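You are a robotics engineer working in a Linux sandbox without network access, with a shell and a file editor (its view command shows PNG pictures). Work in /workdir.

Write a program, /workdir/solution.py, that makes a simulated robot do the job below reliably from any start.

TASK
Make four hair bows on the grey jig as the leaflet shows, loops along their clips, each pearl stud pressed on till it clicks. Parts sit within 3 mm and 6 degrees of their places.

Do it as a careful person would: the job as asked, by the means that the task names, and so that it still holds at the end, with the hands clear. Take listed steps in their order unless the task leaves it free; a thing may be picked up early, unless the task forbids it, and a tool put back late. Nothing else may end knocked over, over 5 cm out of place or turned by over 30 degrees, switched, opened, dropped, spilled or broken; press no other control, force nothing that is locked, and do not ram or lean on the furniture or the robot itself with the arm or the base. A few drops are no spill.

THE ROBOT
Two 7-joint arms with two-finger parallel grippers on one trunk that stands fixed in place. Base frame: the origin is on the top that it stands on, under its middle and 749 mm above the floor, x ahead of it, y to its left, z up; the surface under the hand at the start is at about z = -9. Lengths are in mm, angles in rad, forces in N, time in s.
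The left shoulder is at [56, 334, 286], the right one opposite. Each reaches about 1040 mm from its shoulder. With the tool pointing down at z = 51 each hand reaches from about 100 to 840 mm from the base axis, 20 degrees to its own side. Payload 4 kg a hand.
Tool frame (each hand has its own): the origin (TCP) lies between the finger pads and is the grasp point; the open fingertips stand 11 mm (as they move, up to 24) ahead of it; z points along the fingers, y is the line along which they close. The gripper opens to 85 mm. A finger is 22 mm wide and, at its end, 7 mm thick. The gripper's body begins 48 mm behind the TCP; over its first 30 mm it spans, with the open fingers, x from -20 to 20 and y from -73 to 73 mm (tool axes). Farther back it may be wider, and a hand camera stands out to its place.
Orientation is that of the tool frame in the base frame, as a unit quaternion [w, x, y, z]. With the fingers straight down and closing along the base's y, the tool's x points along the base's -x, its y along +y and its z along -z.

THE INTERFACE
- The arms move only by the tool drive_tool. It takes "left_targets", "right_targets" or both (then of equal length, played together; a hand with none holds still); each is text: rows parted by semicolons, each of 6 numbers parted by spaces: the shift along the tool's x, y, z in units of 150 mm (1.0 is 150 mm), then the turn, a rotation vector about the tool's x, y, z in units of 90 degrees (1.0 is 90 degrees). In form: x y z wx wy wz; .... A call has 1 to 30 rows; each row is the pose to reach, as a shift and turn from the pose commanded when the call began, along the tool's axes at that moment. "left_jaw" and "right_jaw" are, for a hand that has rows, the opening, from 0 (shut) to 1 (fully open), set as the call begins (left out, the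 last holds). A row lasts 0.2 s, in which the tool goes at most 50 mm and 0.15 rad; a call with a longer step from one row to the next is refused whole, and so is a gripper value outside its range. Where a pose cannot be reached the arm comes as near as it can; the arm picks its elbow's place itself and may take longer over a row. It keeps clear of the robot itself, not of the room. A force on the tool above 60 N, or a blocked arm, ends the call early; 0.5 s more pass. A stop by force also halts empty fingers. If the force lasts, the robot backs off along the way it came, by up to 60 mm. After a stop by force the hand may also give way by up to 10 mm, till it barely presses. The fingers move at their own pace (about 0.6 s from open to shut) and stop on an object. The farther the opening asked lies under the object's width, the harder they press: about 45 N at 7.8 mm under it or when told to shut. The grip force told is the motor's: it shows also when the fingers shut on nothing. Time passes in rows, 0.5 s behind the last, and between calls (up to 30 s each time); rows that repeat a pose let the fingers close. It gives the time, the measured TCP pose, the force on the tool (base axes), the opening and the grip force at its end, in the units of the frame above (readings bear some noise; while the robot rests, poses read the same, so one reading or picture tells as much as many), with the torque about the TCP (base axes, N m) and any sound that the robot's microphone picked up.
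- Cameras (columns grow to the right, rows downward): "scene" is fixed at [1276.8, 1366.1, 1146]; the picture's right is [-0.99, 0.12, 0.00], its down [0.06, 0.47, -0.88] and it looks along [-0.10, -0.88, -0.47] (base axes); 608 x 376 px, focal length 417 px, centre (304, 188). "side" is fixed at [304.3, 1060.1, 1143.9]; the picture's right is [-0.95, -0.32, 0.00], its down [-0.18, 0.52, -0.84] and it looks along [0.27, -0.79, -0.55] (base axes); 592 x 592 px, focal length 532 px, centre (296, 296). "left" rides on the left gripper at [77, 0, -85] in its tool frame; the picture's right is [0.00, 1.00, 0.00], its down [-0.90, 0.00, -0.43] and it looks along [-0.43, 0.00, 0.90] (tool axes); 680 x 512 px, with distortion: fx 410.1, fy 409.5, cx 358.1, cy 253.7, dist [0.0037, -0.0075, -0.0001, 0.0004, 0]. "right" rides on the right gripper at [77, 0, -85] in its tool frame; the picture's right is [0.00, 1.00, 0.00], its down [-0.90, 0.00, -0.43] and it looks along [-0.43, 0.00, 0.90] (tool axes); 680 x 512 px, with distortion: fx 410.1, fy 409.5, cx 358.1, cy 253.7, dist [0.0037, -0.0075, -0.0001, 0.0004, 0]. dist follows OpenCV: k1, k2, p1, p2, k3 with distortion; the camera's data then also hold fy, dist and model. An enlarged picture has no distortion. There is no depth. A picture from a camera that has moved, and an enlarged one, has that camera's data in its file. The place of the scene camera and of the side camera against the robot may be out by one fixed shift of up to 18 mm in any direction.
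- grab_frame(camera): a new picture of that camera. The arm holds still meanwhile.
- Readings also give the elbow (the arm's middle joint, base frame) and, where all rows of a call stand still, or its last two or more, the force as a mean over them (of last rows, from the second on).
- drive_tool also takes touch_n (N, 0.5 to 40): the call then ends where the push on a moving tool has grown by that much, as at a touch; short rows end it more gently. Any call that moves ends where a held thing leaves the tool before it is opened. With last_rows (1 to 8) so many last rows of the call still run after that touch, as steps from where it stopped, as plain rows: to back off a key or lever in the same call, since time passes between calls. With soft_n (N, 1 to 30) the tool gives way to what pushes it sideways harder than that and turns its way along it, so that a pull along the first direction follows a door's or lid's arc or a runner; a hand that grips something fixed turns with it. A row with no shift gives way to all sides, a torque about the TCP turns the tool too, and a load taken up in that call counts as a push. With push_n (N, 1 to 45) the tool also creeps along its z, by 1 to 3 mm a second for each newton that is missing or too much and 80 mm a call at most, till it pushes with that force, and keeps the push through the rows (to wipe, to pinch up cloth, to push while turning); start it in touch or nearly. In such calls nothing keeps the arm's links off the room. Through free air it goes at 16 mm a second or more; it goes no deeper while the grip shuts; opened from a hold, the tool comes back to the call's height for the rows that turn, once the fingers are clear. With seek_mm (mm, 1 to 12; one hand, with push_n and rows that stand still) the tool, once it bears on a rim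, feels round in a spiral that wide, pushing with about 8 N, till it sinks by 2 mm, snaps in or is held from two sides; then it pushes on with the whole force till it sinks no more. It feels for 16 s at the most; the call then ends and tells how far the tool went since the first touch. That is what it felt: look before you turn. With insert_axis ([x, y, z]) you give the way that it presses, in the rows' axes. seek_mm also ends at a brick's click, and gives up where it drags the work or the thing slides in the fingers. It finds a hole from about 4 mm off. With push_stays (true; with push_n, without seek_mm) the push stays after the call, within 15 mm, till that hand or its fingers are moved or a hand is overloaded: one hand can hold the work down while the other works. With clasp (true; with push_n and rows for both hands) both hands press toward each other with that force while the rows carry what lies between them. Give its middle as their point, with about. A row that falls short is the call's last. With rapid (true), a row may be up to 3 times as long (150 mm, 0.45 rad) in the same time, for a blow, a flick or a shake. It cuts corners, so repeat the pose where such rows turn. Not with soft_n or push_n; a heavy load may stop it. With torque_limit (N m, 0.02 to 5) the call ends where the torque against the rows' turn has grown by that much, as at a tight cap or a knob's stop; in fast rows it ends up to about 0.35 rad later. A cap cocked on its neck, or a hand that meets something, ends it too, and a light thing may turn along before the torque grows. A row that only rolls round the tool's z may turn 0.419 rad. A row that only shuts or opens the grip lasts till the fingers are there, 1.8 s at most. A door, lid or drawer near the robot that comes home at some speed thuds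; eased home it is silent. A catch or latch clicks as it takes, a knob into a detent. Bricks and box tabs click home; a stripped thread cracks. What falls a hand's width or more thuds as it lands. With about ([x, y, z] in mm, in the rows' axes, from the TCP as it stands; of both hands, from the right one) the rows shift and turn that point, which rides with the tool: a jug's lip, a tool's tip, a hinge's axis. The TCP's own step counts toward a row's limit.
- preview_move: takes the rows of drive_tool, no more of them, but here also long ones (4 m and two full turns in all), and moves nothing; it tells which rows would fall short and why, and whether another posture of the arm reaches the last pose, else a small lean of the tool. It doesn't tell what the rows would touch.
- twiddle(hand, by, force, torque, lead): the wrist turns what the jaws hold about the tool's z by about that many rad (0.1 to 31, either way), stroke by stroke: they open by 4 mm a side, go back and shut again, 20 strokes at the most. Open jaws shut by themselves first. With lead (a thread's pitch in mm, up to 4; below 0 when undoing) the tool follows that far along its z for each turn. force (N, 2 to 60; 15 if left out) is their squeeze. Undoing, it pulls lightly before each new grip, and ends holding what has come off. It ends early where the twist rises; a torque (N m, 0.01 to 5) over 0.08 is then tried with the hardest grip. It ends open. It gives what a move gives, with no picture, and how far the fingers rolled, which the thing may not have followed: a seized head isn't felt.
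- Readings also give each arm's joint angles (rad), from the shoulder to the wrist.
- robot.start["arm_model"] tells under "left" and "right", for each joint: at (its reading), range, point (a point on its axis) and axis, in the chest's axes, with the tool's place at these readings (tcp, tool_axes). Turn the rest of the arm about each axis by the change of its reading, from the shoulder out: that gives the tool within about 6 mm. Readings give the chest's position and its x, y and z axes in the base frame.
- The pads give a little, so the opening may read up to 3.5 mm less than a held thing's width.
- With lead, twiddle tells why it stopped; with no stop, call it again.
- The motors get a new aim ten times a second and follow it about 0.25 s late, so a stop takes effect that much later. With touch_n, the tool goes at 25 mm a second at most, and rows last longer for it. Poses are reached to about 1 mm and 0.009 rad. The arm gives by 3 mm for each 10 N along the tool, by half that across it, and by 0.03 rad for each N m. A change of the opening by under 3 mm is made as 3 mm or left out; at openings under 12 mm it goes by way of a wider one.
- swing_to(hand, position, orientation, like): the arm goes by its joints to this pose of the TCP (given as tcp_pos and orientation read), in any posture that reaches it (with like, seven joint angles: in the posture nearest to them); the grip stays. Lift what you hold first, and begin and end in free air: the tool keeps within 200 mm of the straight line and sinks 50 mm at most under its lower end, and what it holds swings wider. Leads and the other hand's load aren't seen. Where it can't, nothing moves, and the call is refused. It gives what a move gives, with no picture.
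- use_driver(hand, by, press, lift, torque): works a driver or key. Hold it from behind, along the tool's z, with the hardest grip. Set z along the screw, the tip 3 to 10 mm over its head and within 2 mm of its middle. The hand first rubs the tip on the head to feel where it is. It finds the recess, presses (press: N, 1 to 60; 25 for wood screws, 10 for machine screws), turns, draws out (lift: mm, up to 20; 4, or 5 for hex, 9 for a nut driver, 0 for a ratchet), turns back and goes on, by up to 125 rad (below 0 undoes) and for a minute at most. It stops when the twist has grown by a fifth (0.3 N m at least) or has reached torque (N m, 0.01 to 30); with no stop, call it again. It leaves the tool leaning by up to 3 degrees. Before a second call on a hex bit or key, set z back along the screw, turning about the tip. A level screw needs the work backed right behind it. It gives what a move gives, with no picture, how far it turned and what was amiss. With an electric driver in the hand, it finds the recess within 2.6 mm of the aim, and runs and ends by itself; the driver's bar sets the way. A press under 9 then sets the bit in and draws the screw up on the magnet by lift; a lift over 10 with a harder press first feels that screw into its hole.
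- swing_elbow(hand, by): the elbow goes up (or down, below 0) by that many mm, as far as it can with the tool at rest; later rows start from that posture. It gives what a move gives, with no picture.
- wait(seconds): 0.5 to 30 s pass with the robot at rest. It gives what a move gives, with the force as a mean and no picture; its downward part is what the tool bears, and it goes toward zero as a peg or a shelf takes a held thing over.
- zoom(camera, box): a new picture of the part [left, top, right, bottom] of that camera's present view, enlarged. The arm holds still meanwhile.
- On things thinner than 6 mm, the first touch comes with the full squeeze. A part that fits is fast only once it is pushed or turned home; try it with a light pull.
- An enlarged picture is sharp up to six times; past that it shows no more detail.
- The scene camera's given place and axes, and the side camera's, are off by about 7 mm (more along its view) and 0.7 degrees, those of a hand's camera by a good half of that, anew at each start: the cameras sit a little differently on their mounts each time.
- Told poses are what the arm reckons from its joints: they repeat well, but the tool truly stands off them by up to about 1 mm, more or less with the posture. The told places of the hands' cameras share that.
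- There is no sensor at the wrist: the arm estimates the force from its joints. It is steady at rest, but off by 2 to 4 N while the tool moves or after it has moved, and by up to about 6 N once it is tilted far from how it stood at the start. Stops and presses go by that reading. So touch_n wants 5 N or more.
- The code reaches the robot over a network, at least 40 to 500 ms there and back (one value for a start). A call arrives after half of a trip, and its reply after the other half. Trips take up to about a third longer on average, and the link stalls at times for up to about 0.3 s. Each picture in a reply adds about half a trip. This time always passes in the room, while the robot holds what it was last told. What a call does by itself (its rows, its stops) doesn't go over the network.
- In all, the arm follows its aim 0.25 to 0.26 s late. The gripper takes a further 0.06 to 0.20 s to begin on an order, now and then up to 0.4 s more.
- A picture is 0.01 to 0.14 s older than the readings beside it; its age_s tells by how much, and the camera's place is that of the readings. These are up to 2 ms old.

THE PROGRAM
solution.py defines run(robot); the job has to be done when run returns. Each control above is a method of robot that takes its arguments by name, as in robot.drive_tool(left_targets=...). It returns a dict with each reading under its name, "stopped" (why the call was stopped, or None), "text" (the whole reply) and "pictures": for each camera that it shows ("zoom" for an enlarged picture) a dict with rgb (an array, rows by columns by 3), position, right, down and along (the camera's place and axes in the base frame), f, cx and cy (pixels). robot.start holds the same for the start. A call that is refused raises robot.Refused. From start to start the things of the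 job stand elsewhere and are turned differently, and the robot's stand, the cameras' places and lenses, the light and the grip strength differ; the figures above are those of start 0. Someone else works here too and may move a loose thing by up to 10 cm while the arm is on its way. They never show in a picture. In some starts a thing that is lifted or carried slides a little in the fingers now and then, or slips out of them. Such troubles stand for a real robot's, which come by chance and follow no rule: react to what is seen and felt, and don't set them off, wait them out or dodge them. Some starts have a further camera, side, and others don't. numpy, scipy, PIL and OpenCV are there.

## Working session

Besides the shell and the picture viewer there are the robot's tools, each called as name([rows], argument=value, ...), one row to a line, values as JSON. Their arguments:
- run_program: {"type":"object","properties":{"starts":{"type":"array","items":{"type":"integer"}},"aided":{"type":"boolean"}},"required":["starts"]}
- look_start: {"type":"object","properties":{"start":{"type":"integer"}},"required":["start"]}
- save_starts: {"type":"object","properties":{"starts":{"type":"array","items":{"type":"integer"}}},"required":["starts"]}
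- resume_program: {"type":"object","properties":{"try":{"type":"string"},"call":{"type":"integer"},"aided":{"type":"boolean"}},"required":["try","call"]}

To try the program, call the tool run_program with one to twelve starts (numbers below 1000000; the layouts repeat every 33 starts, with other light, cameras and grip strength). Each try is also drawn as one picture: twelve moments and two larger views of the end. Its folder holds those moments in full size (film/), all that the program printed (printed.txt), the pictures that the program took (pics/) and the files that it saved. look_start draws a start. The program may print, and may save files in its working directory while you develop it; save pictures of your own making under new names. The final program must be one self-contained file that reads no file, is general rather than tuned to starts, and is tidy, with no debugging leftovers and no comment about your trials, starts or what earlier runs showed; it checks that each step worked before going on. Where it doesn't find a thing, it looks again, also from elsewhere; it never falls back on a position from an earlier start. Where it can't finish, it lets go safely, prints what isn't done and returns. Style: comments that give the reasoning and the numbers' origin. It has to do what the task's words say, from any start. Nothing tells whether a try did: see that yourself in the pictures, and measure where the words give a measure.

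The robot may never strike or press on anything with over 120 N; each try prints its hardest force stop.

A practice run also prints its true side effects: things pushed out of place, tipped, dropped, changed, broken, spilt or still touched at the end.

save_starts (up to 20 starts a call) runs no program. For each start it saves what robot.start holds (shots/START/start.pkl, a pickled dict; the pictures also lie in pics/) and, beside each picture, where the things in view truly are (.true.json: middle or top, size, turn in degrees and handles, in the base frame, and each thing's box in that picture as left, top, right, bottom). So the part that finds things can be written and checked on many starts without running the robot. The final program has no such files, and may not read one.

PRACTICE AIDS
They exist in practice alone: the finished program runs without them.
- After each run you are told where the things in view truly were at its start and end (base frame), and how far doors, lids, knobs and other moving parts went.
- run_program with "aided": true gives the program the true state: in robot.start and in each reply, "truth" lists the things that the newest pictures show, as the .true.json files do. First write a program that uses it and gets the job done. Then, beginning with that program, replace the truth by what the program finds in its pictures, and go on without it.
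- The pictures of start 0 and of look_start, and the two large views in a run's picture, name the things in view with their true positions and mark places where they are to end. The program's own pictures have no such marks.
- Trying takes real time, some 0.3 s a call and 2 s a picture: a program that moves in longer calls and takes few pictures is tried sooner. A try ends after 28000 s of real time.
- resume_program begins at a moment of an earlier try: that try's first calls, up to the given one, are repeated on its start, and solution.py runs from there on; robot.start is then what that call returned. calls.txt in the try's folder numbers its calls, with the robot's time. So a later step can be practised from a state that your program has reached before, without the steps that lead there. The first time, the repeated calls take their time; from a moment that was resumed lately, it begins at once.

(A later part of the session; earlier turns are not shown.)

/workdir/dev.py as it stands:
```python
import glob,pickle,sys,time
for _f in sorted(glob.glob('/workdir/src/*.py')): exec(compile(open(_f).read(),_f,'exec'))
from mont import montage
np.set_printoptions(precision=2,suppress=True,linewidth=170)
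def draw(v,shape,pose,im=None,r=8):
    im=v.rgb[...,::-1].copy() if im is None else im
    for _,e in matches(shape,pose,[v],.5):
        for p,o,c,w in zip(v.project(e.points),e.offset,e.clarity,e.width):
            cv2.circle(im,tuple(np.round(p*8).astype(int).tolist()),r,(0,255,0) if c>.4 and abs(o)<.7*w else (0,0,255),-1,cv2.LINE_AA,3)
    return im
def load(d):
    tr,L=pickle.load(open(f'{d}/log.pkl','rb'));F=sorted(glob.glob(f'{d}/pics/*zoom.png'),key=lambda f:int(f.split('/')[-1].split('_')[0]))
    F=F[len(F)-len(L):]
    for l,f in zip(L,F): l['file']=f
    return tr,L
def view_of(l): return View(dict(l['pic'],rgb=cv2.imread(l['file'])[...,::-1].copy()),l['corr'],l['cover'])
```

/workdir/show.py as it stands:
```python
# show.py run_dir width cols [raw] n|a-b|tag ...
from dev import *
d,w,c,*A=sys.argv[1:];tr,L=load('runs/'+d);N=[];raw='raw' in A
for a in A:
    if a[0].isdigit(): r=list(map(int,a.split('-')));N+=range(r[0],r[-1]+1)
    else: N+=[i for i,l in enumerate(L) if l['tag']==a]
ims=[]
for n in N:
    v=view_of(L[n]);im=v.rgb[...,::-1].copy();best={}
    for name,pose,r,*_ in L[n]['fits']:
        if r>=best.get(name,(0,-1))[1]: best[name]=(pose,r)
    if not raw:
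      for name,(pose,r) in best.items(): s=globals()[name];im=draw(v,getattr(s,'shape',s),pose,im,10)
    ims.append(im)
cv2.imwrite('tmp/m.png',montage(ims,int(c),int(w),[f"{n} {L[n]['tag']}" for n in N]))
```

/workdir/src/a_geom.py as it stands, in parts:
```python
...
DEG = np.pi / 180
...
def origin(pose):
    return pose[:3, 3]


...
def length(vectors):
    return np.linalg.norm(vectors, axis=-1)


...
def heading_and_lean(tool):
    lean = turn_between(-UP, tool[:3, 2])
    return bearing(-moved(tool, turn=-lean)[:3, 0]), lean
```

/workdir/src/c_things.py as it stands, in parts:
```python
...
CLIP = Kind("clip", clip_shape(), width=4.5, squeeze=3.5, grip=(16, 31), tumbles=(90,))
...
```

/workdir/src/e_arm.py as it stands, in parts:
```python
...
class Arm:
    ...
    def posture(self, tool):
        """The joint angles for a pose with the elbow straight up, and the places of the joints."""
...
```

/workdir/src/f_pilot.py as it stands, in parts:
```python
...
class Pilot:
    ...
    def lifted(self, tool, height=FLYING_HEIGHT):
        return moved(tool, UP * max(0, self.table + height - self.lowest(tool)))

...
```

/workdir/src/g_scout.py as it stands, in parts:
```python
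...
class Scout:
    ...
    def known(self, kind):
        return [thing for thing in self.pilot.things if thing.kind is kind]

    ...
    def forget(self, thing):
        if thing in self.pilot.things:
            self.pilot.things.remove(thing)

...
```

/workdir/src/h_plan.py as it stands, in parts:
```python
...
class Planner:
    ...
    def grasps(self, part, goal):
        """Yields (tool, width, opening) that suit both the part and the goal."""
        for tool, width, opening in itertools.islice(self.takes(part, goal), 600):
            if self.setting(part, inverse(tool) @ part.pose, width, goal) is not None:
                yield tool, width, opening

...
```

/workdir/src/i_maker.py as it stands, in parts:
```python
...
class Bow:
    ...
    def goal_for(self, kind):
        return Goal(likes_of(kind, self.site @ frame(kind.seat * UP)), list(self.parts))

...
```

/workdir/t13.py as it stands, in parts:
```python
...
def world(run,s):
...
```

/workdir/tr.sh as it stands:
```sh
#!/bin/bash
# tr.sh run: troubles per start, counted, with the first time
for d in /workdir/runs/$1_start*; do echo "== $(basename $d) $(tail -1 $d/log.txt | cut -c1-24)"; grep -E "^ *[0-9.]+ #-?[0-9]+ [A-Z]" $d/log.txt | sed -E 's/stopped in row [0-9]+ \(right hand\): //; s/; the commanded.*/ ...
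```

run_program(starts=[85,105,106,107,108,109,110,111,112,113,114,115], aided=true)

```text
start 85: the program ran to its end; ended at 1756 s after 1165 calls; force stops 0; side effects: none; picture: runs/032_start85/film.png
truly, at the start (base frame, mm): bow jig middle [419.0, 72.0, 4.0], turned -144.0 degrees; bow clip middle [466.0, -294.0, 1.0], turned -66.0 degrees; large ribbon loop middle [567.0, -106.0, 7.0], turned 130.0 degrees; small ribbon loop middle [261.0, 178.0, 7.0], turned 136.0 degrees; bow clip middle [606.0, -231.0, 22.0], turned 134.0 degrees; large ribbon loop middle [609.0, -66.0, 7.0], turned 132.0 degrees; small ribbon loop middle [217.0, 140.0, 7.0], turned 133.0 degrees; bow clip middle [661.0, -198.0, 22.0], turned 48.0 degrees; large ribbon loop middle [483.0, -186.0, 7.0], turned 134.0 degrees; small ribbon loop middle [362.0, 242.0, 7.0], turned -45.0 degrees; bow clip middle [690.0, -151.0, 22.0], turned 130.0 degrees; large ribbon loop middle [525.0, -146.0, 7.0], turned 136.0 degrees; small ribbon loop middle [305.0, 216.0, 7.0], turned 127.0 degrees; pearl stud middle [146.0, 191.0, 9.0], turned 23.0 degrees; pearl stud middle [138.0, 235.0, 9.0], turned -151.0 degrees; pearl stud middle [243.0, 267.0, 9.0], turned -103.0 degrees
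truly, at the end (base frame, mm): bow jig middle [419.0, 72.0, 4.0], turned -144.0 degrees; bow clip middle [640.0, -182.0, 9.0], turned -66.0 degrees; large ribbon loop middle [444.0, 138.0, 27.0], turned -144.0 degrees; small ribbon loop middle [444.0, 138.0, 38.0], turned 36.0 degrees; bow clip middle [395.0, 7.0, 30.0], turned -143.0 degrees; large ribbon loop middle [609.0, -66.0, 7.0], turned 132.0 degrees; small ribbon loop middle [217.0, 140.0, 7.0], turned 133.0 degrees; bow clip middle [489.0, 76.0, 30.0], turned 36.0 degrees; large ribbon loop middle [489.0, 77.0, 27.0], turned -144.0 degrees; small ribbon loop middle [489.0, 77.0, 38.0], turned -144.0 degrees; bow clip middle [444.0, 137.0, 30.0], turned -144.0 degrees; large ribbon loop middle [396.0, 7.0, 27.0], turned -144.0 degrees; small ribbon loop middle [395.0, 6.0, 38.0], turned 38.0 degrees; pearl stud middle [395.0, 7.0, 51.0], turned 33.0 degrees; pearl stud middle [138.0, 235.0, 9.0], turned -151.0 degrees; pearl stud middle [489.0, 76.0, 51.0], turned -127.0 degrees
The clip for bow 4: the arm can't get at it
The clip for bow 4: the arm can't get at it
The clip for bow 4: the arm can't get at it
The clip for bow 4: the arm can't get at it
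Not done: all from the clip for bow 4 on.

start 105: the program ran to its end; ended at 1062 s after 850 calls; force stops 0; side effects: none; picture: runs/032_start105/film.png
truly, at the start (base frame, mm): bow jig middle [426.0, -54.0, 2.0], turned -40.0 degrees; large ribbon loop middle [632.0, -170.0, 5.0], turned 128.0 degrees; small ribbon loop middle [240.0, 230.0, 4.0], turned 108.0 degrees; bow clip middle [666.0, -297.0, 20.0], turned 132.0 degrees; large ribbon loop middle [676.0, -132.0, 5.0], turned 130.0 degrees; small ribbon loop middle [228.0, 113.0, 4.0], turned 133.0 degrees; bow clip middle [726.0, -271.0, 20.0], turned 144.0 degrees; large ribbon loop middle [633.0, -336.0, 5.0], turned -47.0 degrees; small ribbon loop middle [348.0, 258.0, 4.0], turned 114.0 degrees; bow clip middle [772.0, -232.0, 20.0], turned -125.0 degrees; large ribbon loop middle [589.0, -209.0, 5.0], turned 134.0 degrees; small ribbon loop middle [290.0, 251.0, 4.0], turned 137.0 degrees; pearl stud middle [179.0, 173.0, 7.0], turned -72.0 degrees; pearl stud middle [352.0, 343.0, -1.0], turned 102.0 degrees; pearl stud middle [251.0, 296.0, 7.0], turned 75.0 degrees; pearl stud middle [108.0, 178.0, -1.0], turned -20.0 degrees
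truly, at the end (base frame, mm): bow jig middle [426.0, -54.0, 2.0], turned -40.0 degrees; bow clip middle [447.0, -120.0, 28.0], turned 140.0 degrees; large ribbon loop middle [357.0, -45.0, 25.0], turned 140.0 degrees; small ribbon loop middle [357.0, -45.0, 35.0], turned -39.0 degrees; bow clip middle [357.0, -45.0, 28.0], turned 140.0 degrees; large ribbon loop middle [447.0, -121.0, 25.0], turned 140.0 degrees; small ribbon loop middle [447.0, -121.0, 35.0], turned -40.0 degrees; bow clip middle [406.0, 12.0, 28.0], turned 140.0 degrees; large ribbon loop middle [406.0, 13.0, 25.0], turned -40.0 degrees; small ribbon loop middle [407.0, 12.0, 35.0], turned -40.0 degrees; bow clip middle [495.0, -62.0, 28.0], turned -40.0 degrees; large ribbon loop middle [495.0, -62.0, 25.0], turned 141.0 degrees; small ribbon loop middle [496.0, -62.0, 35.0], turned -41.0 degrees; pearl stud middle [357.0, -45.0, 48.0], turned -111.0 degrees; pearl stud middle [495.0, -62.0, 48.0], turned 63.0 degrees; pearl stud middle [406.0, 12.0, 48.0], turned 35.0 degrees
All four bows are made.

start 106: the program ran to its end; ended at 1213 s after 850 calls; force stops 0; side effects: none; picture: runs/032_start106/film.png
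truly, at the start (base frame, mm): bow jig middle [437.0, -61.0, 3.0], turned 134.0 degrees; bow clip middle [531.0, -383.0, 13.0], turned -167.0 degrees; large ribbon loop middle [678.0, -193.0, 6.0], turned 130.0 degrees; small ribbon loop middle [268.0, 112.0, 5.0], turned 129.0 degrees; bow clip middle [742.0, -304.0, 21.0], turned 136.0 degrees; large ribbon loop middle [720.0, -154.0, 6.0], turned 132.0 degrees; small ribbon loop middle [241.0, 52.0, 5.0], turned 138.0 degrees; bow clip middle [788.0, -278.0, 21.0], turned 139.0 degrees; large ribbon loop middle [593.0, -273.0, 6.0], turned 134.0 degrees; small ribbon loop middle [362.0, 177.0, 5.0], turned 135.0 degrees; bow clip middle [815.0, -232.0, 21.0], turned -26.0 degrees; large ribbon loop middle [635.0, -233.0, 6.0], turned 136.0 degrees; small ribbon loop middle [173.0, 43.0, -3.0], turned 131.0 degrees; pearl stud middle [316.0, 298.0, 0.0], turned -112.0 degrees; pearl stud middle [289.0, 187.0, 8.0], turned -44.0 degrees; pearl stud middle [263.0, 251.0, 8.0], turned -141.0 degrees
truly, at the end (base frame, mm): bow jig middle [437.0, -61.0, 3.0], turned 134.0 degrees; bow clip middle [369.0, -46.0, 29.0], turned -46.0 degrees; large ribbon loop middle [505.0, -77.0, 26.0], turned 134.0 degrees; small ribbon loop middle [505.0, -77.0, 36.0], turned -47.0 degrees; bow clip middle [424.0, 7.0, 29.0], turned 134.0 degrees; large ribbon loop middle [424.0, 7.0, 26.0], turned 134.0 degrees; small ribbon loop middle [425.0, 7.0, 36.0], turned -46.0 degrees; bow clip middle [450.0, -129.0, 29.0], turned 134.0 degrees; large ribbon loop middle [450.0, -130.0, 26.0], turned 134.0 degrees; small ribbon loop middle [450.0, -130.0, 36.0], turned -46.0 degrees; bow clip middle [505.0, -77.0, 29.0], turned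 -46.0 degrees; large ribbon loop middle [369.0, -46.0, 26.0], turned 134.0 degrees; small ribbon loop middle [370.0, -46.0, 36.0], turned -45.0 degrees; pearl stud middle [450.0, -129.0, 49.0], turned -130.0 degrees; pearl stud middle [369.0, -46.0, 49.0], turned -60.0 degrees; pearl stud middle [505.0, -77.0, 49.0], turned 173.0 degrees
All four bows are made.

start 107: the program ran to its end; ended at 1062 s after 831 calls; force stops 0; side effects: none; picture: runs/032_start107/film.png
truly, at the start (base frame, mm): bow jig middle [467.0, -61.0, 3.0], turned 135.0 degrees; bow clip middle [615.0, -416.0, 13.0], turned -121.0 degrees; large ribbon loop middle [678.0, -190.0, 6.0], turned 132.0 degrees; small ribbon loop middle [296.0, 98.0, 6.0], turned 133.0 degrees; bow clip middle [675.0, -282.0, 21.0], turned -135.0 degrees; large ribbon loop middle [719.0, -149.0, 6.0], turned 134.0 degrees; small ribbon loop middle [250.0, 62.0, 6.0], turned 130.0 degrees; bow clip middle [868.0, -252.0, 13.0], turned -136.0 degrees; large ribbon loop middle [596.0, -272.0, 6.0], turned 136.0 degrees; small ribbon loop middle [222.0, 116.0, 6.0], turned -154.0 degrees; bow clip middle [741.0, -268.0, 21.0], turned -21.0 degrees; large ribbon loop middle [637.0, -231.0, 6.0], turned 138.0 degrees; small ribbon loop middle [352.0, 119.0, 6.0], turned 85.0 degrees; pearl stud middle [208.0, 182.0, 8.0], turned -11.0 degrees; pearl stud middle [298.0, 223.0, 8.0], turned -15.0 degrees; pearl stud middle [304.0, 182.0, 8.0], turned -95.0 degrees
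truly, at the end (base frame, mm): bow jig middle [467.0, -61.0, 3.0], turned 135.0 degrees; bow clip middle [535.0, -75.0, 29.0], turned -45.0 degrees; large ribbon loop middle [535.0, -75.0, 26.0], turned 135.0 degrees; small ribbon loop middle [535.0, -75.0, 37.0], turned -46.0 degrees; bow clip middle [399.0, -47.0, 29.0], turned -45.0 degrees; large ribbon loop middle [453.0, 8.0, 26.0], turned 135.0 degrees; small ribbon loop middle [453.0, 7.0, 37.0], turned -47.0 degrees; bow clip middle [481.0, -129.0, 29.0], turned -45.0 degrees; large ribbon loop middle [481.0, -129.0, 26.0], turned 135.0 degrees; small ribbon loop middle [481.0, -129.0, 37.0], turned 135.0 degrees; bow clip middle [453.0, 7.0, 29.0], turned -45.0 degrees; large ribbon loop middle [399.0, -47.0, 26.0], turned 135.0 degrees; small ribbon loop middle [400.0, -47.0, 37.0], turned -45.0 degrees; pearl stud middle [481.0, -129.0, 50.0], turned -55.0 degrees; pearl stud middle [453.0, 7.0, 50.0], turned -30.0 degrees; pearl stud middle [399.0, -47.0, 50.0], turned -109.0 degrees
All four bows are made.

start 108: the program ran to its end; ended at 1116 s after 876 calls; force stops 0; side effects: none; picture: runs/032_start108/film.png
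truly, at the start (base frame, mm): bow jig middle [491.0, -32.0, 7.0], turned 140.0 degrees; bow clip middle [560.0, -371.0, 17.0], turned -115.0 degrees; large ribbon loop middle [707.0, -111.0, 10.0], turned 137.0 degrees; small ribbon loop middle [329.0, 121.0, 9.0], turned 7.0 degrees; bow clip middle [732.0, -187.0, 25.0], turned 50.0 degrees; large ribbon loop middle [744.0, -66.0, 10.0], turned 139.0 degrees; small ribbon loop middle [247.0, 82.0, 9.0], turned 144.0 degrees; bow clip middle [782.0, -186.0, 25.0], turned 60.0 degrees; large ribbon loop middle [633.0, -200.0, 10.0], turned 141.0 degrees; small ribbon loop middle [393.0, 197.0, 10.0], turned -129.0 degrees; bow clip middle [834.0, -141.0, 25.0], turned 137.0 degrees; large ribbon loop middle [670.0, -155.0, 10.0], turned 143.0 degrees; small ribbon loop middle [316.0, 223.0, 9.0], turned -133.0 degrees; pearl stud middle [212.0, 205.0, 12.0], turned -146.0 degrees; pearl stud middle [251.0, 178.0, 12.0], turned 52.0 degrees; pearl stud middle [419.0, 258.0, 4.0], turned -174.0 degrees
truly, at the end (base frame, mm): bow jig middle [488.0, -33.0, 7.0], turned 140.0 degrees; bow clip middle [508.0, -99.0, 33.0], turned -40.0 degrees; large ribbon loop middle [557.0, -40.0, 30.0], turned 141.0 degrees; small ribbon loop middle [558.0, -40.0, 40.0], turned -40.0 degrees; bow clip middle [420.0, -24.0, 33.0], turned 140.0 degrees; large ribbon loop middle [470.0, 34.0, 30.0], turned 140.0 degrees; small ribbon loop middle [469.0, 34.0, 40.0], turned -40.0 degrees; bow clip middle [469.0, 34.0, 33.0], turned 140.0 degrees; large ribbon loop middle [509.0, -99.0, 30.0], turned 140.0 degrees; small ribbon loop middle [508.0, -99.0, 40.0], turned 139.0 degrees; bow clip middle [557.0, -41.0, 33.0], turned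 140.0 degrees; large ribbon loop middle [421.0, -24.0, 30.0], turned 141.0 degrees; small ribbon loop middle [420.0, -23.0, 40.0], turned 139.0 degrees; pearl stud middle [508.0, -99.0, 54.0], turned 174.0 degrees; pearl stud middle [420.0, -24.0, 54.0], turned 12.0 degrees; pearl stud middle [469.0, 34.0, 54.0], turned 175.0 degrees
All four bows are made.

start 109: the program ran to its end; ended at 1114 s after 872 calls; force stops 0; side effects: none; picture: runs/032_start109/film.png
truly, at the start (base frame, mm): bow jig middle [437.0, -74.0, 8.0], turned 140.0 degrees; bow clip middle [519.0, -409.0, 18.0], turned 36.0 degrees; large ribbon loop middle [674.0, -183.0, 11.0], turned 134.0 degrees; small ribbon loop middle [262.0, 58.0, 10.0], turned 145.0 degrees; bow clip middle [694.0, -283.0, 26.0], turned -108.0 degrees; large ribbon loop middle [714.0, -141.0, 11.0], turned 136.0 degrees; small ribbon loop middle [224.0, 14.0, 10.0], turned 142.0 degrees; bow clip middle [785.0, -268.0, 26.0], turned 160.0 degrees; large ribbon loop middle [645.0, -417.0, 3.0], turned 167.0 degrees; small ribbon loop middle [337.0, 147.0, 10.0], turned 139.0 degrees; bow clip middle [799.0, -221.0, 26.0], turned 134.0 degrees; large ribbon loop middle [597.0, -231.0, 11.0], turned 48.0 degrees; small ribbon loop middle [300.0, 102.0, 10.0], turned 136.0 degrees; pearl stud middle [333.0, 230.0, 5.0], turned 39.0 degrees; bow leaflet middle [286.0, -260.0, 130.0], turned 140.0 degrees; stud parts board middle [247.0, 109.0, 3.0], turned 140.0 degrees
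truly, at the end (base frame, mm): bow jig middle [437.0, -74.0, 8.0], turned 140.0 degrees; bow clip middle [369.0, -66.0, 34.0], turned 140.0 degrees; large ribbon loop middle [507.0, -82.0, 31.0], turned 140.0 degrees; small ribbon loop middle [507.0, -82.0, 41.0], turned -40.0 degrees; bow clip middle [418.0, -8.0, 34.0], turned -40.0 degrees; large ribbon loop middle [419.0, -8.0, 31.0], turned 138.0 degrees; small ribbon loop middle [418.0, -8.0, 41.0], turned -41.0 degrees; bow clip middle [458.0, -140.0, 34.0], turned 140.0 degrees; large ribbon loop middle [458.0, -140.0, 31.0], turned 139.0 degrees; small ribbon loop middle [458.0, -140.0, 41.0], turned -39.0 degrees; bow clip middle [507.0, -82.0, 34.0], turned 140.0 degrees; large ribbon loop middle [370.0, -66.0, 31.0], turned -41.0 degrees; small ribbon loop middle [369.0, -66.0, 41.0], turned -40.0 degrees; pearl stud middle [458.0, -140.0, 54.0], turned -74.0 degrees; pearl stud middle [507.0, -82.0, 54.0], turned -1.0 degrees; pearl stud middle [418.0, -8.0, 54.0], turned -43.0 degrees
The small loop for bow 1: stopped in row 13 (right hand): the held thing left the tool; the commande
All four bows are made.

start 110: the program ran to its end; ended at 1090 s after 906 calls; force stops 0; side effects: none; picture: runs/032_start110/film.png
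truly, at the start (base frame, mm): bow jig middle [435.0, -18.0, 7.0], turned 133.0 degrees; bow clip middle [627.0, -273.0, 25.0], turned 118.0 degrees; large ribbon loop middle [652.0, -135.0, 10.0], turned 136.0 degrees; small ribbon loop middle [269.0, 174.0, 9.0], turned 122.0 degrees; bow clip middle [691.0, -229.0, 25.0], turned -58.0 degrees; large ribbon loop middle [690.0, -91.0, 10.0], turned 138.0 degrees; small ribbon loop middle [248.0, 122.0, 9.0], turned 144.0 degrees; bow clip middle [819.0, -271.0, 3.0], turned -130.0 degrees; large ribbon loop middle [492.0, -455.0, 2.0], turned -43.0 degrees; small ribbon loop middle [354.0, 260.0, 9.0], turned 141.0 degrees; bow clip middle [711.0, -170.0, 25.0], turned -142.0 degrees; large ribbon loop middle [614.0, -178.0, 10.0], turned 142.0 degrees; small ribbon loop middle [319.0, 214.0, 9.0], turned 138.0 degrees; pearl stud middle [242.0, 246.0, 12.0], turned 55.0 degrees; pearl stud middle [204.0, 261.0, 12.0], turned 7.0 degrees; pearl stud middle [232.0, 65.0, 4.0], turned 127.0 degrees
truly, at the end (base frame, mm): bow jig middle [436.0, -18.0, 7.0], turned 133.0 degrees; bow clip middle [368.0, -1.0, 33.0], turned 132.0 degrees; large ribbon loop middle [503.0, -35.0, 30.0], turned 133.0 degrees; small ribbon loop middle [502.0, -35.0, 40.0], turned -47.0 degrees; bow clip middle [503.0, -35.0, 33.0], turned -47.0 degrees; large ribbon loop middle [425.0, 50.0, 30.0], turned -47.0 degrees; small ribbon loop middle [425.0, 50.0, 40.0], turned 133.0 degrees; bow clip middle [447.0, -86.0, 33.0], turned 133.0 degrees; large ribbon loop middle [447.0, -87.0, 30.0], turned -46.0 degrees; small ribbon loop middle [447.0, -87.0, 40.0], turned -47.0 degrees; bow clip middle [425.0, 50.0, 33.0], turned -47.0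 degrees; large ribbon loop middle [369.0, -2.0, 30.0], turned -47.0 degrees; small ribbon loop middle [369.0, -2.0, 40.0], turned 132.0 degrees; pearl stud middle [425.0, 50.0, 53.0], turned 38.0 degrees; pearl stud middle [503.0, -35.0, 53.0], turned -41.0 degrees; pearl stud middle [368.0, -1.0, 53.0], turned 110.0 degrees
The clip for bow 4: stopped in row 8 (right hand): the held thing left the tool; the commanded pose
All four bows are made.

start 111: the program ran to its end; ended at 1301 s after 973 calls; force stops 0; side effects: none; picture: runs/032_start111/film.png
truly, at the start (base frame, mm): bow jig middle [417.0, -102.0, 2.0], turned 128.0 degrees; bow clip middle [533.0, -486.0, 12.0], turned -77.0 degrees; large ribbon loop middle [643.0, -259.0, 5.0], turned 127.0 degrees; small ribbon loop middle [422.0, 195.0, -3.0], turned -123.0 degrees; bow clip middle [658.0, -393.0, 20.0], turned 126.0 degrees; large ribbon loop middle [688.0, -222.0, 5.0], turned 129.0 degrees; small ribbon loop middle [223.0, 51.0, 5.0], turned 130.0 degrees; bow clip middle [710.0, -213.0, 20.0], turned -50.0 degrees; large ribbon loop middle [448.0, -450.0, -3.0], turned 44.0 degrees; small ribbon loop middle [337.0, 101.0, 5.0], turned 139.0 degrees; bow clip middle [754.0, -348.0, 20.0], turned 128.0 degrees; large ribbon loop middle [594.0, -330.0, 5.0], turned 116.0 degrees; small ribbon loop middle [302.0, 192.0, 5.0], turned -161.0 degrees; pearl stud middle [380.0, 126.0, 7.0], turned 132.0 degrees; pearl stud middle [369.0, 155.0, 7.0], turned -139.0 degrees; pearl stud middle [148.0, 67.0, -1.0], turned 152.0 degrees
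truly, at the end (base frame, mm): bow jig middle [417.0, -102.0, 2.0], turned 128.0 degrees; bow clip middle [423.0, -171.0, 28.0], turned -52.0 degrees; large ribbon loop middle [483.0, -125.0, 25.0], turned 128.0 degrees; small ribbon loop middle [484.0, -124.0, 36.0], turned 129.0 degrees; bow clip middle [411.0, -33.0, 28.0], turned 129.0 degrees; large ribbon loop middle [411.0, -32.0, 25.0], turned -52.0 degrees; small ribbon loop middle [411.0, -33.0, 36.0], turned 129.0 degrees; bow clip middle [352.0, -80.0, 28.0], turned -52.0 degrees; large ribbon loop middle [423.0, -170.0, 25.0], turned -52.0 degrees; small ribbon loop middle [424.0, -171.0, 36.0], turned 128.0 degrees; bow clip middle [483.0, -124.0, 28.0], turned 128.0 degrees; large ribbon loop middle [352.0, -80.0, 25.0], turned -50.0 degrees; small ribbon loop middle [352.0, -81.0, 36.0], turned -52.0 degrees; pearl stud middle [352.0, -80.0, 49.0], turned 110.0 degrees; pearl stud middle [411.0, -33.0, 49.0], turned -159.0 degrees; pearl stud middle [483.0, -124.0, 49.0], turned 130.0 degrees
The stud for bow 4: its place on the jig doesn't look as it should
The stud for bow 4: its place on the jig doesn't look as it should
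All four bows are made.

start 112: the program ran to its end; ended at 989 s after 874 calls; force stops 0; side effects: none; picture: runs/032_start112/film.png
truly, at the start (base frame, mm): bow jig middle [453.0, -79.0, 1.0], turned 132.0 degrees; bow clip middle [639.0, -356.0, 19.0], turned 127.0 degrees; large ribbon loop middle [680.0, -210.0, 4.0], turned 121.0 degrees; small ribbon loop middle [284.0, 83.0, 3.0], turned 134.0 degrees; bow clip middle [694.0, -317.0, 19.0], turned -50.0 degrees; large ribbon loop middle [728.0, -178.0, 4.0], turned 123.0 degrees; small ribbon loop middle [238.0, 47.0, 3.0], turned 131.0 degrees; bow clip middle [766.0, -329.0, 19.0], turned 9.0 degrees; large ribbon loop middle [584.0, -275.0, 4.0], turned 125.0 degrees; small ribbon loop middle [374.0, 156.0, 3.0], turned 128.0 degrees; bow clip middle [794.0, -275.0, 19.0], turned 121.0 degrees; large ribbon loop middle [632.0, -243.0, 4.0], turned 127.0 degrees; small ribbon loop middle [284.0, 246.0, 3.0], turned -70.0 degrees; pearl stud middle [175.0, 89.0, 6.0], turned 9.0 degrees; pearl stud middle [266.0, 153.0, 6.0], turned 8.0 degrees; pearl stud middle [317.0, 169.0, 6.0], turned -82.0 degrees
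truly, at the end (base frame, mm): bow jig middle [453.0, -79.0, 1.0], turned 132.0 degrees; bow clip middle [387.0, -61.0, 27.0], turned 132.0 degrees; large ribbon loop middle [522.0, -96.0, 24.0], turned 133.0 degrees; small ribbon loop middle [521.0, -96.0, 34.0], turned -47.0 degrees; bow clip middle [442.0, -10.0, 27.0], turned -48.0 degrees; large ribbon loop middle [443.0, -9.0, 24.0], turned 133.0 degrees; small ribbon loop middle [442.0, -9.0, 34.0], turned -48.0 degrees; bow clip middle [464.0, -147.0, 27.0], turned -48.0 degrees; large ribbon loop middle [465.0, -147.0, 24.0], turned 133.0 degrees; small ribbon loop middle [465.0, -147.0, 34.0], turned -48.0 degrees; bow clip middle [521.0, -96.0, 27.0], turned 132.0 degrees; large ribbon loop middle [387.0, -61.0, 24.0], turned 132.0 degrees; small ribbon loop middle [387.0, -61.0, 34.0], turned 132.0 degrees; pearl stud middle [464.0, -147.0, 47.0], turned -8.0 degrees; pearl stud middle [521.0, -96.0, 47.0], turned -40.0 degrees; pearl stud middle [387.0, -61.0, 47.0], turned -100.0 degrees
The small loop for bow 1: it isn't under the fingers
All four bows are made.

start 113: the program ran to its end; ended at 1270 s after 909 calls; force stops 0; side effects: none; picture: runs/032_start113/film.png
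truly, at the start (base frame, mm): bow jig middle [440.0, -14.0, 2.0], turned -146.0 degrees; bow clip middle [583.0, -452.0, 12.0], turned 1.0 degrees; large ribbon loop middle [664.0, -167.0, 5.0], turned 138.0 degrees; small ribbon loop middle [275.0, 116.0, 5.0], turned 141.0 degrees; bow clip middle [699.0, -290.0, 20.0], turned -68.0 degrees; large ribbon loop middle [700.0, -122.0, 5.0], turned 140.0 degrees; small ribbon loop middle [234.0, 74.0, 5.0], turned 138.0 degrees; bow clip middle [745.0, -246.0, 20.0], turned -98.0 degrees; large ribbon loop middle [541.0, -365.0, -3.0], turned 109.0 degrees; small ribbon loop middle [153.0, 158.0, 5.0], turned 46.0 degrees; bow clip middle [802.0, -283.0, 12.0], turned 51.0 degrees; large ribbon loop middle [627.0, -212.0, 5.0], turned 144.0 degrees; small ribbon loop middle [251.0, 263.0, 5.0], turned 10.0 degrees; pearl stud middle [414.0, 227.0, -1.0], turned 146.0 degrees; pearl stud middle [409.0, 182.0, 7.0], turned 1.0 degrees; pearl stud middle [337.0, 233.0, 7.0], turned -178.0 degrees
truly, at the end (base frame, mm): bow jig middle [440.0, -14.0, 2.0], turned -146.0 degrees; bow clip middle [414.0, -78.0, 28.0], turned 34.0 degrees; large ribbon loop middle [468.0, 51.0, 25.0], turned -146.0 degrees; small ribbon loop middle [468.0, 50.0, 36.0], turned 34.0 degrees; bow clip middle [510.0, -13.0, 28.0], turned 34.0 degrees; large ribbon loop middle [370.0, -14.0, 25.0], turned -147.0 degrees; small ribbon loop middle [370.0, -15.0, 36.0], turned 35.0 degrees; bow clip middle [468.0, 50.0, 28.0], turned -146.0 degrees; large ribbon loop middle [510.0, -13.0, 25.0], turned -146.0 degrees; small ribbon loop middle [510.0, -13.0, 36.0], turned 33.0 degrees; bow clip middle [370.0, -15.0, 28.0], turned 34.0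 degrees; large ribbon loop middle [413.0, -78.0, 25.0], turned -145.0 degrees; small ribbon loop middle [414.0, -77.0, 36.0], turned 34.0 degrees; pearl stud middle [510.0, -13.0, 49.0], turned 119.0 degrees; pearl stud middle [468.0, 50.0, 49.0], turned 4.0 degrees; pearl stud middle [414.0, -78.0, 49.0], turned 156.0 degrees
The large loop for bow 3: it isn't under the fingers
All four bows are made.

start 114: the program ran to its end; ended at 1192 s after 894 calls; force stops 0; side effects: none; picture: runs/032_start114/film.png
truly, at the start (base frame, mm): bow jig middle [498.0, 30.0, 5.0], turned 41.0 degrees; bow clip middle [614.0, -446.0, 15.0], turned 30.0 degrees; large ribbon loop middle [689.0, -127.0, 8.0], turned 148.0 degrees; small ribbon loop middle [233.0, 168.0, 7.0], turned 29.0 degrees; bow clip middle [763.0, -234.0, 23.0], turned 152.0 degrees; large ribbon loop middle [717.0, -76.0, 8.0], turned 150.0 degrees; small ribbon loop middle [263.0, 77.0, 7.0], turned 142.0 degrees; bow clip middle [791.0, -183.0, 23.0], turned 150.0 degrees; large ribbon loop middle [639.0, -356.0, 0.0], turned 176.0 degrees; small ribbon loop middle [317.0, 104.0, 7.0], turned -140.0 degrees; bow clip middle [786.0, -116.0, 23.0], turned 97.0 degrees; large ribbon loop middle [661.0, -177.0, 8.0], turned 154.0 degrees; small ribbon loop middle [358.0, 209.0, 7.0], turned -131.0 degrees; pearl stud middle [331.0, 235.0, 10.0], turned 59.0 degrees; pearl stud middle [449.0, 224.0, 2.0], turned 60.0 degrees; pearl stud middle [211.0, 118.0, 10.0], turned -123.0 degrees
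truly, at the end (base frame, mm): bow jig middle [499.0, 30.0, 5.0], turned 41.0 degrees; bow clip middle [430.0, 21.0, 31.0], turned 41.0 degrees; large ribbon loop middle [481.0, -36.0, 28.0], turned -139.0 degrees; small ribbon loop middle [480.0, -37.0, 38.0], turned 39.0 degrees; bow clip middle [480.0, -37.0, 31.0], turned -139.0 degrees; large ribbon loop middle [567.0, 41.0, 28.0], turned -139.0 degrees; small ribbon loop middle [568.0, 41.0, 38.0], turned 42.0 degrees; bow clip middle [567.0, 41.0, 31.0], turned -139.0 degrees; large ribbon loop middle [431.0, 21.0, 28.0], turned -139.0 degrees; small ribbon loop middle [431.0, 21.0, 38.0], turned -139.0 degrees; bow clip middle [517.0, 97.0, 31.0], turned -139.0 degrees; large ribbon loop middle [517.0, 96.0, 28.0], turned -139.0 degrees; small ribbon loop middle [517.0, 96.0, 38.0], turned -139.0 degrees; pearl stud middle [567.0, 41.0, 51.0], turned 41.0 degrees; pearl stud middle [517.0, 97.0, 51.0], turned 42.0 degrees; pearl stud middle [480.0, -37.0, 51.0], turned -120.0 degrees
All four bows are made.

start 115: the program ran to its end; ended at 1138 s after 847 calls; force stops 0; side effects: none; picture: runs/032_start115/film.png
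truly, at the start (base frame, mm): bow jig middle [508.0, 22.0, 9.0], turned -141.0 degrees; bow clip middle [630.0, -467.0, 19.0], turned -8.0 degrees; large ribbon loop middle [728.0, -145.0, 12.0], turned 143.0 degrees; small ribbon loop middle [316.0, 117.0, 12.0], turned 143.0 degrees; bow clip middle [792.0, -259.0, 27.0], turned 147.0 degrees; large ribbon loop middle [761.0, -97.0, 12.0], turned 145.0 degrees; small ribbon loop middle [277.0, 74.0, 12.0], turned 140.0 degrees; bow clip middle [799.0, -183.0, 27.0], turned -156.0 degrees; large ribbon loop middle [663.0, -241.0, 12.0], turned 147.0 degrees; small ribbon loop middle [334.0, 238.0, 12.0], turned -33.0 degrees; bow clip middle [880.0, -187.0, 27.0], turned -136.0 degrees; large ribbon loop middle [696.0, -193.0, 12.0], turned 149.0 degrees; small ribbon loop middle [355.0, 160.0, 12.0], turned 134.0 degrees; pearl stud middle [385.0, 301.0, 6.0], turned 76.0 degrees; bow leaflet middle [336.0, -250.0, 131.0], turned 153.0 degrees; clip parts board middle [749.0, -194.0, 5.0], turned 146.0 degrees
truly, at the end (base frame, mm): bow jig middle [508.0, 22.0, 9.0], turned -141.0 degrees; bow clip middle [439.0, 16.0, 35.0], turned 39.0 degrees; large ribbon loop middle [529.0, 89.0, 32.0], turned -141.0 degrees; small ribbon loop middle [529.0, 89.0, 43.0], turned 37.0 degrees; bow clip middle [577.0, 29.0, 35.0], turned -141.0 degrees; large ribbon loop middle [439.0, 16.0, 32.0], turned -142.0 degrees; small ribbon loop middle [438.0, 16.0, 43.0], turned 40.0 degrees; bow clip middle [529.0, 89.0, 35.0], turned -141.0 degrees; large ribbon loop middle [577.0, 30.0, 32.0], turned -141.0 degrees; small ribbon loop middle [577.0, 29.0, 43.0], turned -142.0 degrees; bow clip middle [487.0, -43.0, 35.0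], turned -141.0 degrees; large ribbon loop middle [487.0, -43.0, 32.0], turned -141.0 degrees; small ribbon loop middle [487.0, -43.0, 43.0], turned 38.0 degrees; pearl stud middle [487.0, -43.0, 56.0], turned 79.0 degrees; pearl stud middle [439.0, 16.0, 56.0], turned -107.0 degrees; pearl stud middle [577.0, 29.0, 56.0], turned 37.0 degrees
The small loop for bow 2: it isn't under the fingers
All four bows are made.
```

```bash
cd /workdir; ./tr.sh 032 | grep -A3 "start85\|start111"; grep -v " cand \| conf \| new " runs/032_start85/log.txt | awk '$1>200 && $1<400' | cut -c1-230 | awk '/preview/{n++; if(n>2) next} !/preview/{if(n>2) print "   ... " n " previews"; n=0} {print}' | grep -v "site\|down\|misfit\|above\|flat\|load" | head -32; echo; grep -v " cand " runs/032_start111/log.txt | grep -B7 "look as it should" | cut -c1-160 | head -18
```

```text
== 032_start111 1300.5 #243 cpu 272.3142
1024.0 #204 x2 The stud for bow 4: its place on the jig doesn't look as it should
1300.5 #243 x1 All four bows are made.
== 032_start112  988.4 #221 cpu 205.3050
--
== 032_start85 1755.5 #286 cpu 558.7214
360.1 #101 x14 The clip for bow 4: the arm can't get at it
1755.5 #286 x1 Not done: all from the clip for bow 4 on.
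 206.6 #77 shut 4.3 64.2 [-0.18 -0.14 40.46]
 224.1 #82 measure clip 2 [488.2   76.12   9.81] [16.28  0.7   0.8 ] T[ 0.3 -0.1  0.7] yaw -0.8 tilt 0
 224.1 #82 ==== clip 2
 237.8 #86 measure clip 4 [ 485.93 -285.91   -0.06] [ 6.41 88.99  0.74] T[ 0.8 -0.3 -0.7] yaw -0.3 tilt 90
 237.8 #86 stopover [ 659.57 -173.62    8.48] [-0.92 -0.4   0.  ] 0.0 True
 253.6 #86 grasp [ 471.65 -293.91   24.72] -156 [-1.05 11.95] 59.00631690418756 [20.49 -0.07 20.91]
 263.8 #87 shut 50.0 30.8 [20.23 -0.05 20.02]
 276.5 #87 ==== clip 2
 284.1 #89 measure clip 2 [ 605.86 -231.64    2.18] [8.65 1.22 0.74] T[ 0.1 -0.3  1.1] yaw 1.5 tilt 0
 288.8 #89 grasp [ 606.34 -230.92   42.41] -165 [-1.01  0.68] 13.5 [ 0.   -0.   40.23]
 295.7 #90 shut 4.3 63.8 [ 0.3   0.19 40.02]
 314.9 #95 measure clip 2 [395.52   5.9    6.14] [12.61  0.56  0.81] T[ 0.7 -1.2 -3. ] yaw 0.3 tilt 0
 321.2 #97 measure clip 2 [394.59   6.45   9.53] [16.    0.8   0.94] T[-0.1 -0.6  0.4] yaw 0.9 tilt 0
 321.2 #97 ==== clip 3
 336.3 #97 swing [-0.39  0.56 -0.81  2.21 -1.39 -0.24 -0.4 ] [ 0.21  0.41  0.01  2.23 -1.79  0.18 -0.08] 
 351.8 #99 swing [-0.44  0.51 -0.77  1.96 -2.14 -0.26 -0.46] [ 0.11  0.39  0.01  1.98 -0.84  0.21 -1.87] 
 360.1 #101 measure clip 4 [ 659.31 -173.88    8.68] [15.14 87.57  0.63] T[ 0.3 -0.5  0.6] yaw 0.3 tilt 90
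 360.1 #101 The clip for bow 4: the arm can't get at it
 379.7 #103 ==== clip 3

1003.8 #201 measure stud 2 [193.05 137.88  -0.29] [8.3  0.27 0.91] T?
1003.8 #201 flat 0.9 T?
1007.2 #201 grasp [193.06 137.8   25.47] -105 [0. 0.] 25.0 [-0.    0.   26.07]
1011.3 #202 above [ 0.31 -0.09  0.  ] 0.9
1015.9 #202 shut 15.5 33.8 [ 0.23 -0.83 25.2 ]
1024.0 #204 post [ 0.04 -0.42  0.  ] 0.84
1024.0 #204 site 3 [0.12 0.46 0.  ] 0.35
1024.0 #204 The stud for bow 4: its place on the jig doesn't look as it should
--
1061.6 #208 measure stud 2 [194.72 137.61  -0.15] [8.45 0.69 0.88] T?
1061.6 #208 flat 0.88 T?
1065.3 #208 grasp [194.55 137.47  25.47] -135 [ 0. -0.] 25.0 [-0.    0.   26.07]
1069.5 #209 above [0.1  0.19 0.  ] 0.92
1073.8 #209 shut 16.0 39.6 [ 0.5  -0.98 25.79]
1081.3 #211 post [-0.14 -0.64 -0.  ] 0.87
1081.3 #211 site 3 [-0.12  0.51 -0.  ] 0.34
1081.3 #211 The stud for bow 4: its place on the jig doesn't look as it should
```

```bash
cd /workdir && awk '$1>=336 && $1<=460' runs/032_start85/log.txt | grep -v " cand " | cut -c1-200 | head -14; python3 show.py 032_start111 480 4 203 204 210 211; cat > t29.py <<'EOF'
from t13 import *
m=world('032',85)
p=min(m.scout.known(CLIP),key=lambda p:length(p.middle-(466,-294,0)))
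for c in m.scout.known(CLIP):
    if c is not p: m.scout.forget(c)
tr,L=load('runs/032_start85')
p.pose=max([f for f in L[101]['fits'] if f[0]=='CLIP'],key=lambda f:f[2])[1]
print(p.middle)
g=m.bows[3].goal_for(CLIP)
for tool,w,o in itertools.islice(m.planner.grasps(p,g),6):
    h,l=heading_and_lean(tool);print(origin(tool),round(h/DEG),l/DEG,o,m.arm.posture(tool)[0],m.arm.posture(m.pilot.lifted(tool))[0])
print('now',m.arm.posture(L[101]['tool'])[0],m.arm.limits.T)
EOF
python3 t29.py
```

```text
 336.3 #97 swing [-0.39  0.56 -0.81  2.21 -1.39 -0.24 -0.4 ] [ 0.21  0.41  0.01  2.23 -1.79  0.18 -0.08] 
 351.8 #99 swing [-0.44  0.51 -0.77  1.96 -2.14 -0.26 -0.46] [ 0.11  0.39  0.01  1.98 -0.84  0.21 -1.87] 
 360.1 #101 measure clip 4 [ 659.31 -173.88    8.68] [15.14 87.57  0.63] T[ 0.3 -0.5  0.6] yaw 0.3 tilt 90
 360.1 #101 flat 0.65 T[ 0.6 -0.1 -0.8] yaw -0.3 tilt 90
 360.1 #101 The clip for bow 4: the arm can't get at it
 379.7 #103 ==== clip 3
 410.4 #104 swing [-0.17  0.69 -0.35  1.86 -0.88  0.01 -1.89] [ 0.06  0.66 -0.01  1.87 -1.57  0.21 -1.29] 
 422.8 #105 swing [ 0.76  0.3   0.74  1.6  -0.37  0.84 -2.14] [ 0.24  0.26  0.04  1.58 -0.04  0.8  -2.41] 
 429.2 #107 measure clip 4 [ 660.07 -173.5     8.3 ] [14.77 88.8   0.65] T[ 1.  -0.  -0.3] yaw 0.1 tilt 90
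 429.2 #107 flat 0.65 T[ 1.1  0.1 -0.8] yaw -0.0 tilt 90
 429.2 #107 The clip for bow 4: the arm can't get at it
 459.8 #109 swing [ 0.32  0.34 -0.72  1.58  0.29  1.06 -0.25] [ 0.82  0.26 -0.03  1.59  0.01  1.04 -0.01] 
[ 640.57 -182.07    8.24]
[ 622.62 -189.96   29.26] 24 [ 16.89 -38.46   0.  ] 13.5 [ 0.15  0.84  0.    2.1  -2.79  0.54 -0.1 ] [ 0.15  0.69  0.    2.1  -2.67  0.4  -0.24]
[ 622.62 -189.96   29.26] 24 [ 16.89 -38.46   0.  ] 12.5 [ 0.15  0.84  0.    2.1  -2.79  0.54 -0.1 ] [ 0.15  0.69  0.    2.1  -2.67  0.4  -0.24]
[ 622.62 -189.96   29.26] 24 [ 16.89 -38.46   0.  ] 12.5 [ 0.15  0.84  0.    2.1  -2.79  0.54 -0.1 ] [ 0.15  0.69  0.    2.1  -2.67  0.4  -0.24]
now [ 0.46  0.95  0.    1.05  0.27  1.16 -1.73] [[-3.05 -2.2  -3.05  0.25 -3.05  0.1  -3.05]
 [ 3.05  2.2   3.05  2.53  3.05  2.04  3.05]]
```

View /workdir/tmp/m.png

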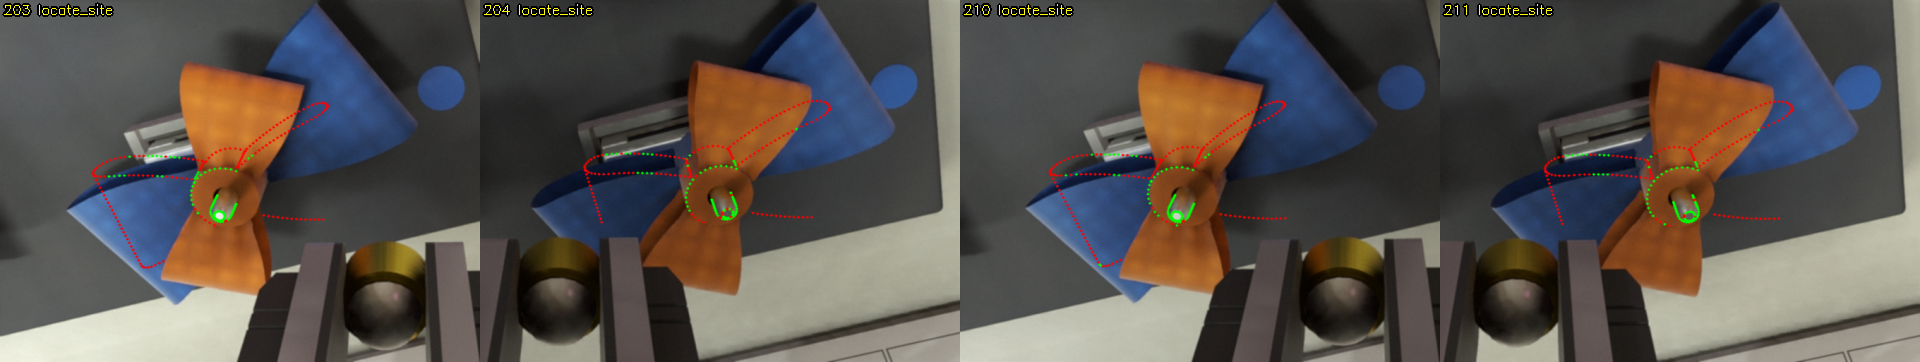

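```bash
cd /workdir; cat yw.py; python3 yw.py 032_start111 | cut -c1-600 | tail -12; grep -E " yaw (small|large)| turned |====" runs/032_start111/log.txt | awk '$1>640' | cut -c1-110 | head -70
```

```text
import re,sys
o=''
for l in open(f'runs/{sys.argv[1]}/log.txt'):
    m=re.search(r'#(\d+) yaw (\w+) loop \[ *(-?[\d.]+)',l)
    if m: o+='%s%.1f '%(m[2][0],float(m[3]))+(f'#{m[1]} ' if m[2]=='large' else '')
    elif ' turned ' in l:
        w=l.split('turned')[1].replace('[',' ').replace(']',' ').split();o+='T%s(%s,f%s,y%s)\n'%(w[0],w[1],w[3],w[5])
    elif ' measure ' in l: o+='M '
    elif re.search(r'#\d+ (The|skew:|====|!! dr)',l): o+=l[:110].rstrip()+'\n'
print(o)
 930.2 #190 ==== stud 2
M M s-0.4 l0.7 #199  993.6 #199 !! drive_tool heard: snap
 996.5 #199 ==== stud 3
M 1024.0 #204 The stud for bow 4: its place on the jig doesn't look as it should
1047.6 #206 ==== stud 3
M 1081.3 #211 The stud for bow 4: its place on the jig doesn't look as it should
M 1116.2 #216 ==== stud 3
M M s-61.7 l-22.7 #225 1185.3 #225 !! drive_tool stopped in row 4 (right hand): the held thing left the tool; the commanded pose is n
T43(17.6,f5.9,y-0.8)
s-0.2 l-0.1 #226 1211.7 #226 !! drive_tool heard: snap
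M s0.1 l-1.4 #229 M s-7.0 l-0.5 #232 T29(17.6,f6.7,y-0.5)
s-0.5 l0.5 #233 M s-0.4 l0.8 #236 M s0.2 l0.4 #239 M s0.1 l-1.4 #242 
 680.6 #153 yaw small loop [0.49 0.9 ] T[ 0.9 -0.7 -0.3] yaw -0.1 tilt 0
 680.6 #153 yaw large loop [0.76 0.9 ] T[ 0.1 -0.   0.2] yaw -0.3 tilt 0
 680.6 #153 ==== small loop 2
 726.2 #162 yaw small loop [0.03 0.91] T[ 0.5 -0.2 -0.3] yaw 0.4 tilt 0
 726.2 #162 yaw large loop [0.46 0.88] T[ 0.  -0.2  0.2] yaw -0.0 tilt 0
 726.2 #162 ==== small loop 3
 776.6 #171 yaw small loop [0.34 0.85] T[ 0.2 -0.5 -0.3] yaw 0.1 tilt 0
 776.6 #171 yaw large loop [0.11 0.8 ] T[ 0.2 -0.8  0.2] yaw 0.3 tilt 0
 776.6 #171 ==== stud 0
 818.1 #180 yaw small loop [0.16 0.92] T[ 0.5 -0.7 -0.3] yaw 0.3 tilt 0
 818.1 #180 yaw large loop [-1.45  0.76] T[ 0.6 -0.4  0.2] yaw -0.1 tilt 0
 838.1 #180 ==== stud 1
 876.0 #189 yaw small loop [2.85 0.96] T[-0.  -0.7 -0.3] yaw -0.4 tilt 0
 876.0 #189 yaw large loop [0.73 0.9 ] T[ 0.1 -0.2  0.2] yaw -0.3 tilt 0
 899.5 #189 turned 28 17.2 0 3.3 [-1.9 -0.2 -0.3]
 906.4 #190 yaw small loop [1.45 0.95] T[-0.  -0.3 -0.3] yaw -0.0 tilt 0
 906.4 #190 yaw large loop [0.07 0.91] T[ 0.2 -0.7  0.2] yaw 0.4 tilt 0
 930.2 #190 ==== stud 2
 972.8 #199 yaw small loop [-0.41  0.92] T[ 0.8 -0.1 -0.3] yaw -0.2 tilt 0
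 972.8 #199 yaw large loop [0.71 0.93] T[ 0.9 -0.4  0.2] yaw -0.3 tilt 0
 996.5 #199 ==== stud 3
1047.6 #206 ==== stud 3
1116.2 #216 ==== stud 3
1162.1 #225 yaw small loop [-61.73   0.92] T[ 0.1 -0.4 -0.3] yaw 0.2 tilt 0
1162.1 #225 yaw large loop [-22.72   0.88] T[ 0.4 -0.3  0.2] yaw 0.2 tilt 0
1185.3 #225 turned 43 17.6 0 5.9 [-0.4 -0.8  0.8]
1191.8 #226 yaw small loop [-0.23  0.94] T[ 0.6 -0.6 -0.3] yaw -0.3 tilt 0
1191.8 #226 yaw large loop [-0.09  0.91] T[ 0.  -0.9  0.2] yaw -0.5 tilt 0
1220.5 #229 yaw small loop [0.12 0.91] T[ 0.5  0.1 -0.3] yaw 0.3 tilt 0
1220.5 #229 yaw large loop [-1.41  0.74] T[ 0.5 -0.3  0.2] yaw -0.2 tilt 0
1231.5 #232 yaw small loop [-7.02  0.95] T[ 0.7 -0.3 -0.3] yaw -0.5 tilt 0
1231.5 #232 yaw large loop [-0.54  0.92] T[ 0.4 -0.3  0.2] yaw -0.0 tilt 0
1251.4 #232 turned 29 17.6 0 6.7 [-1.2 -0.5  1.1]
1258.7 #233 yaw small loop [-0.51  0.95] T[ 0.4 -0.2 -0.3] yaw -0.1 tilt 0
1258.7 #233 yaw large loop [0.49 0.9 ] T[ 0.5 -1.   0.2] yaw -0.1 tilt 0
1269.6 #236 yaw small loop [-0.36  0.93] T[-0.3 -0.8 -0.3] yaw -0.2 tilt 0
1269.6 #236 yaw large loop [0.76 0.9 ] T[-0.2 -0.2  0.2] yaw -0.3 tilt 0
1280.2 #239 yaw small loop [0.24 0.88] T[-0.1 -0.2 -0.3] yaw 0.2 tilt 0
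1280.2 #239 yaw large loop [0.37 0.78] T[ 0.4 -0.5  0.2] yaw 0.1 tilt 0
1291.3 #242 yaw small loop [0.11 0.92] T[ 0.4 -0.  -0.3] yaw 0.3 tilt 0
1291.3 #242 yaw large loop [-1.42  0.77] T[ 0.5 -0.5  0.2] yaw -0.1 tilt 0
```

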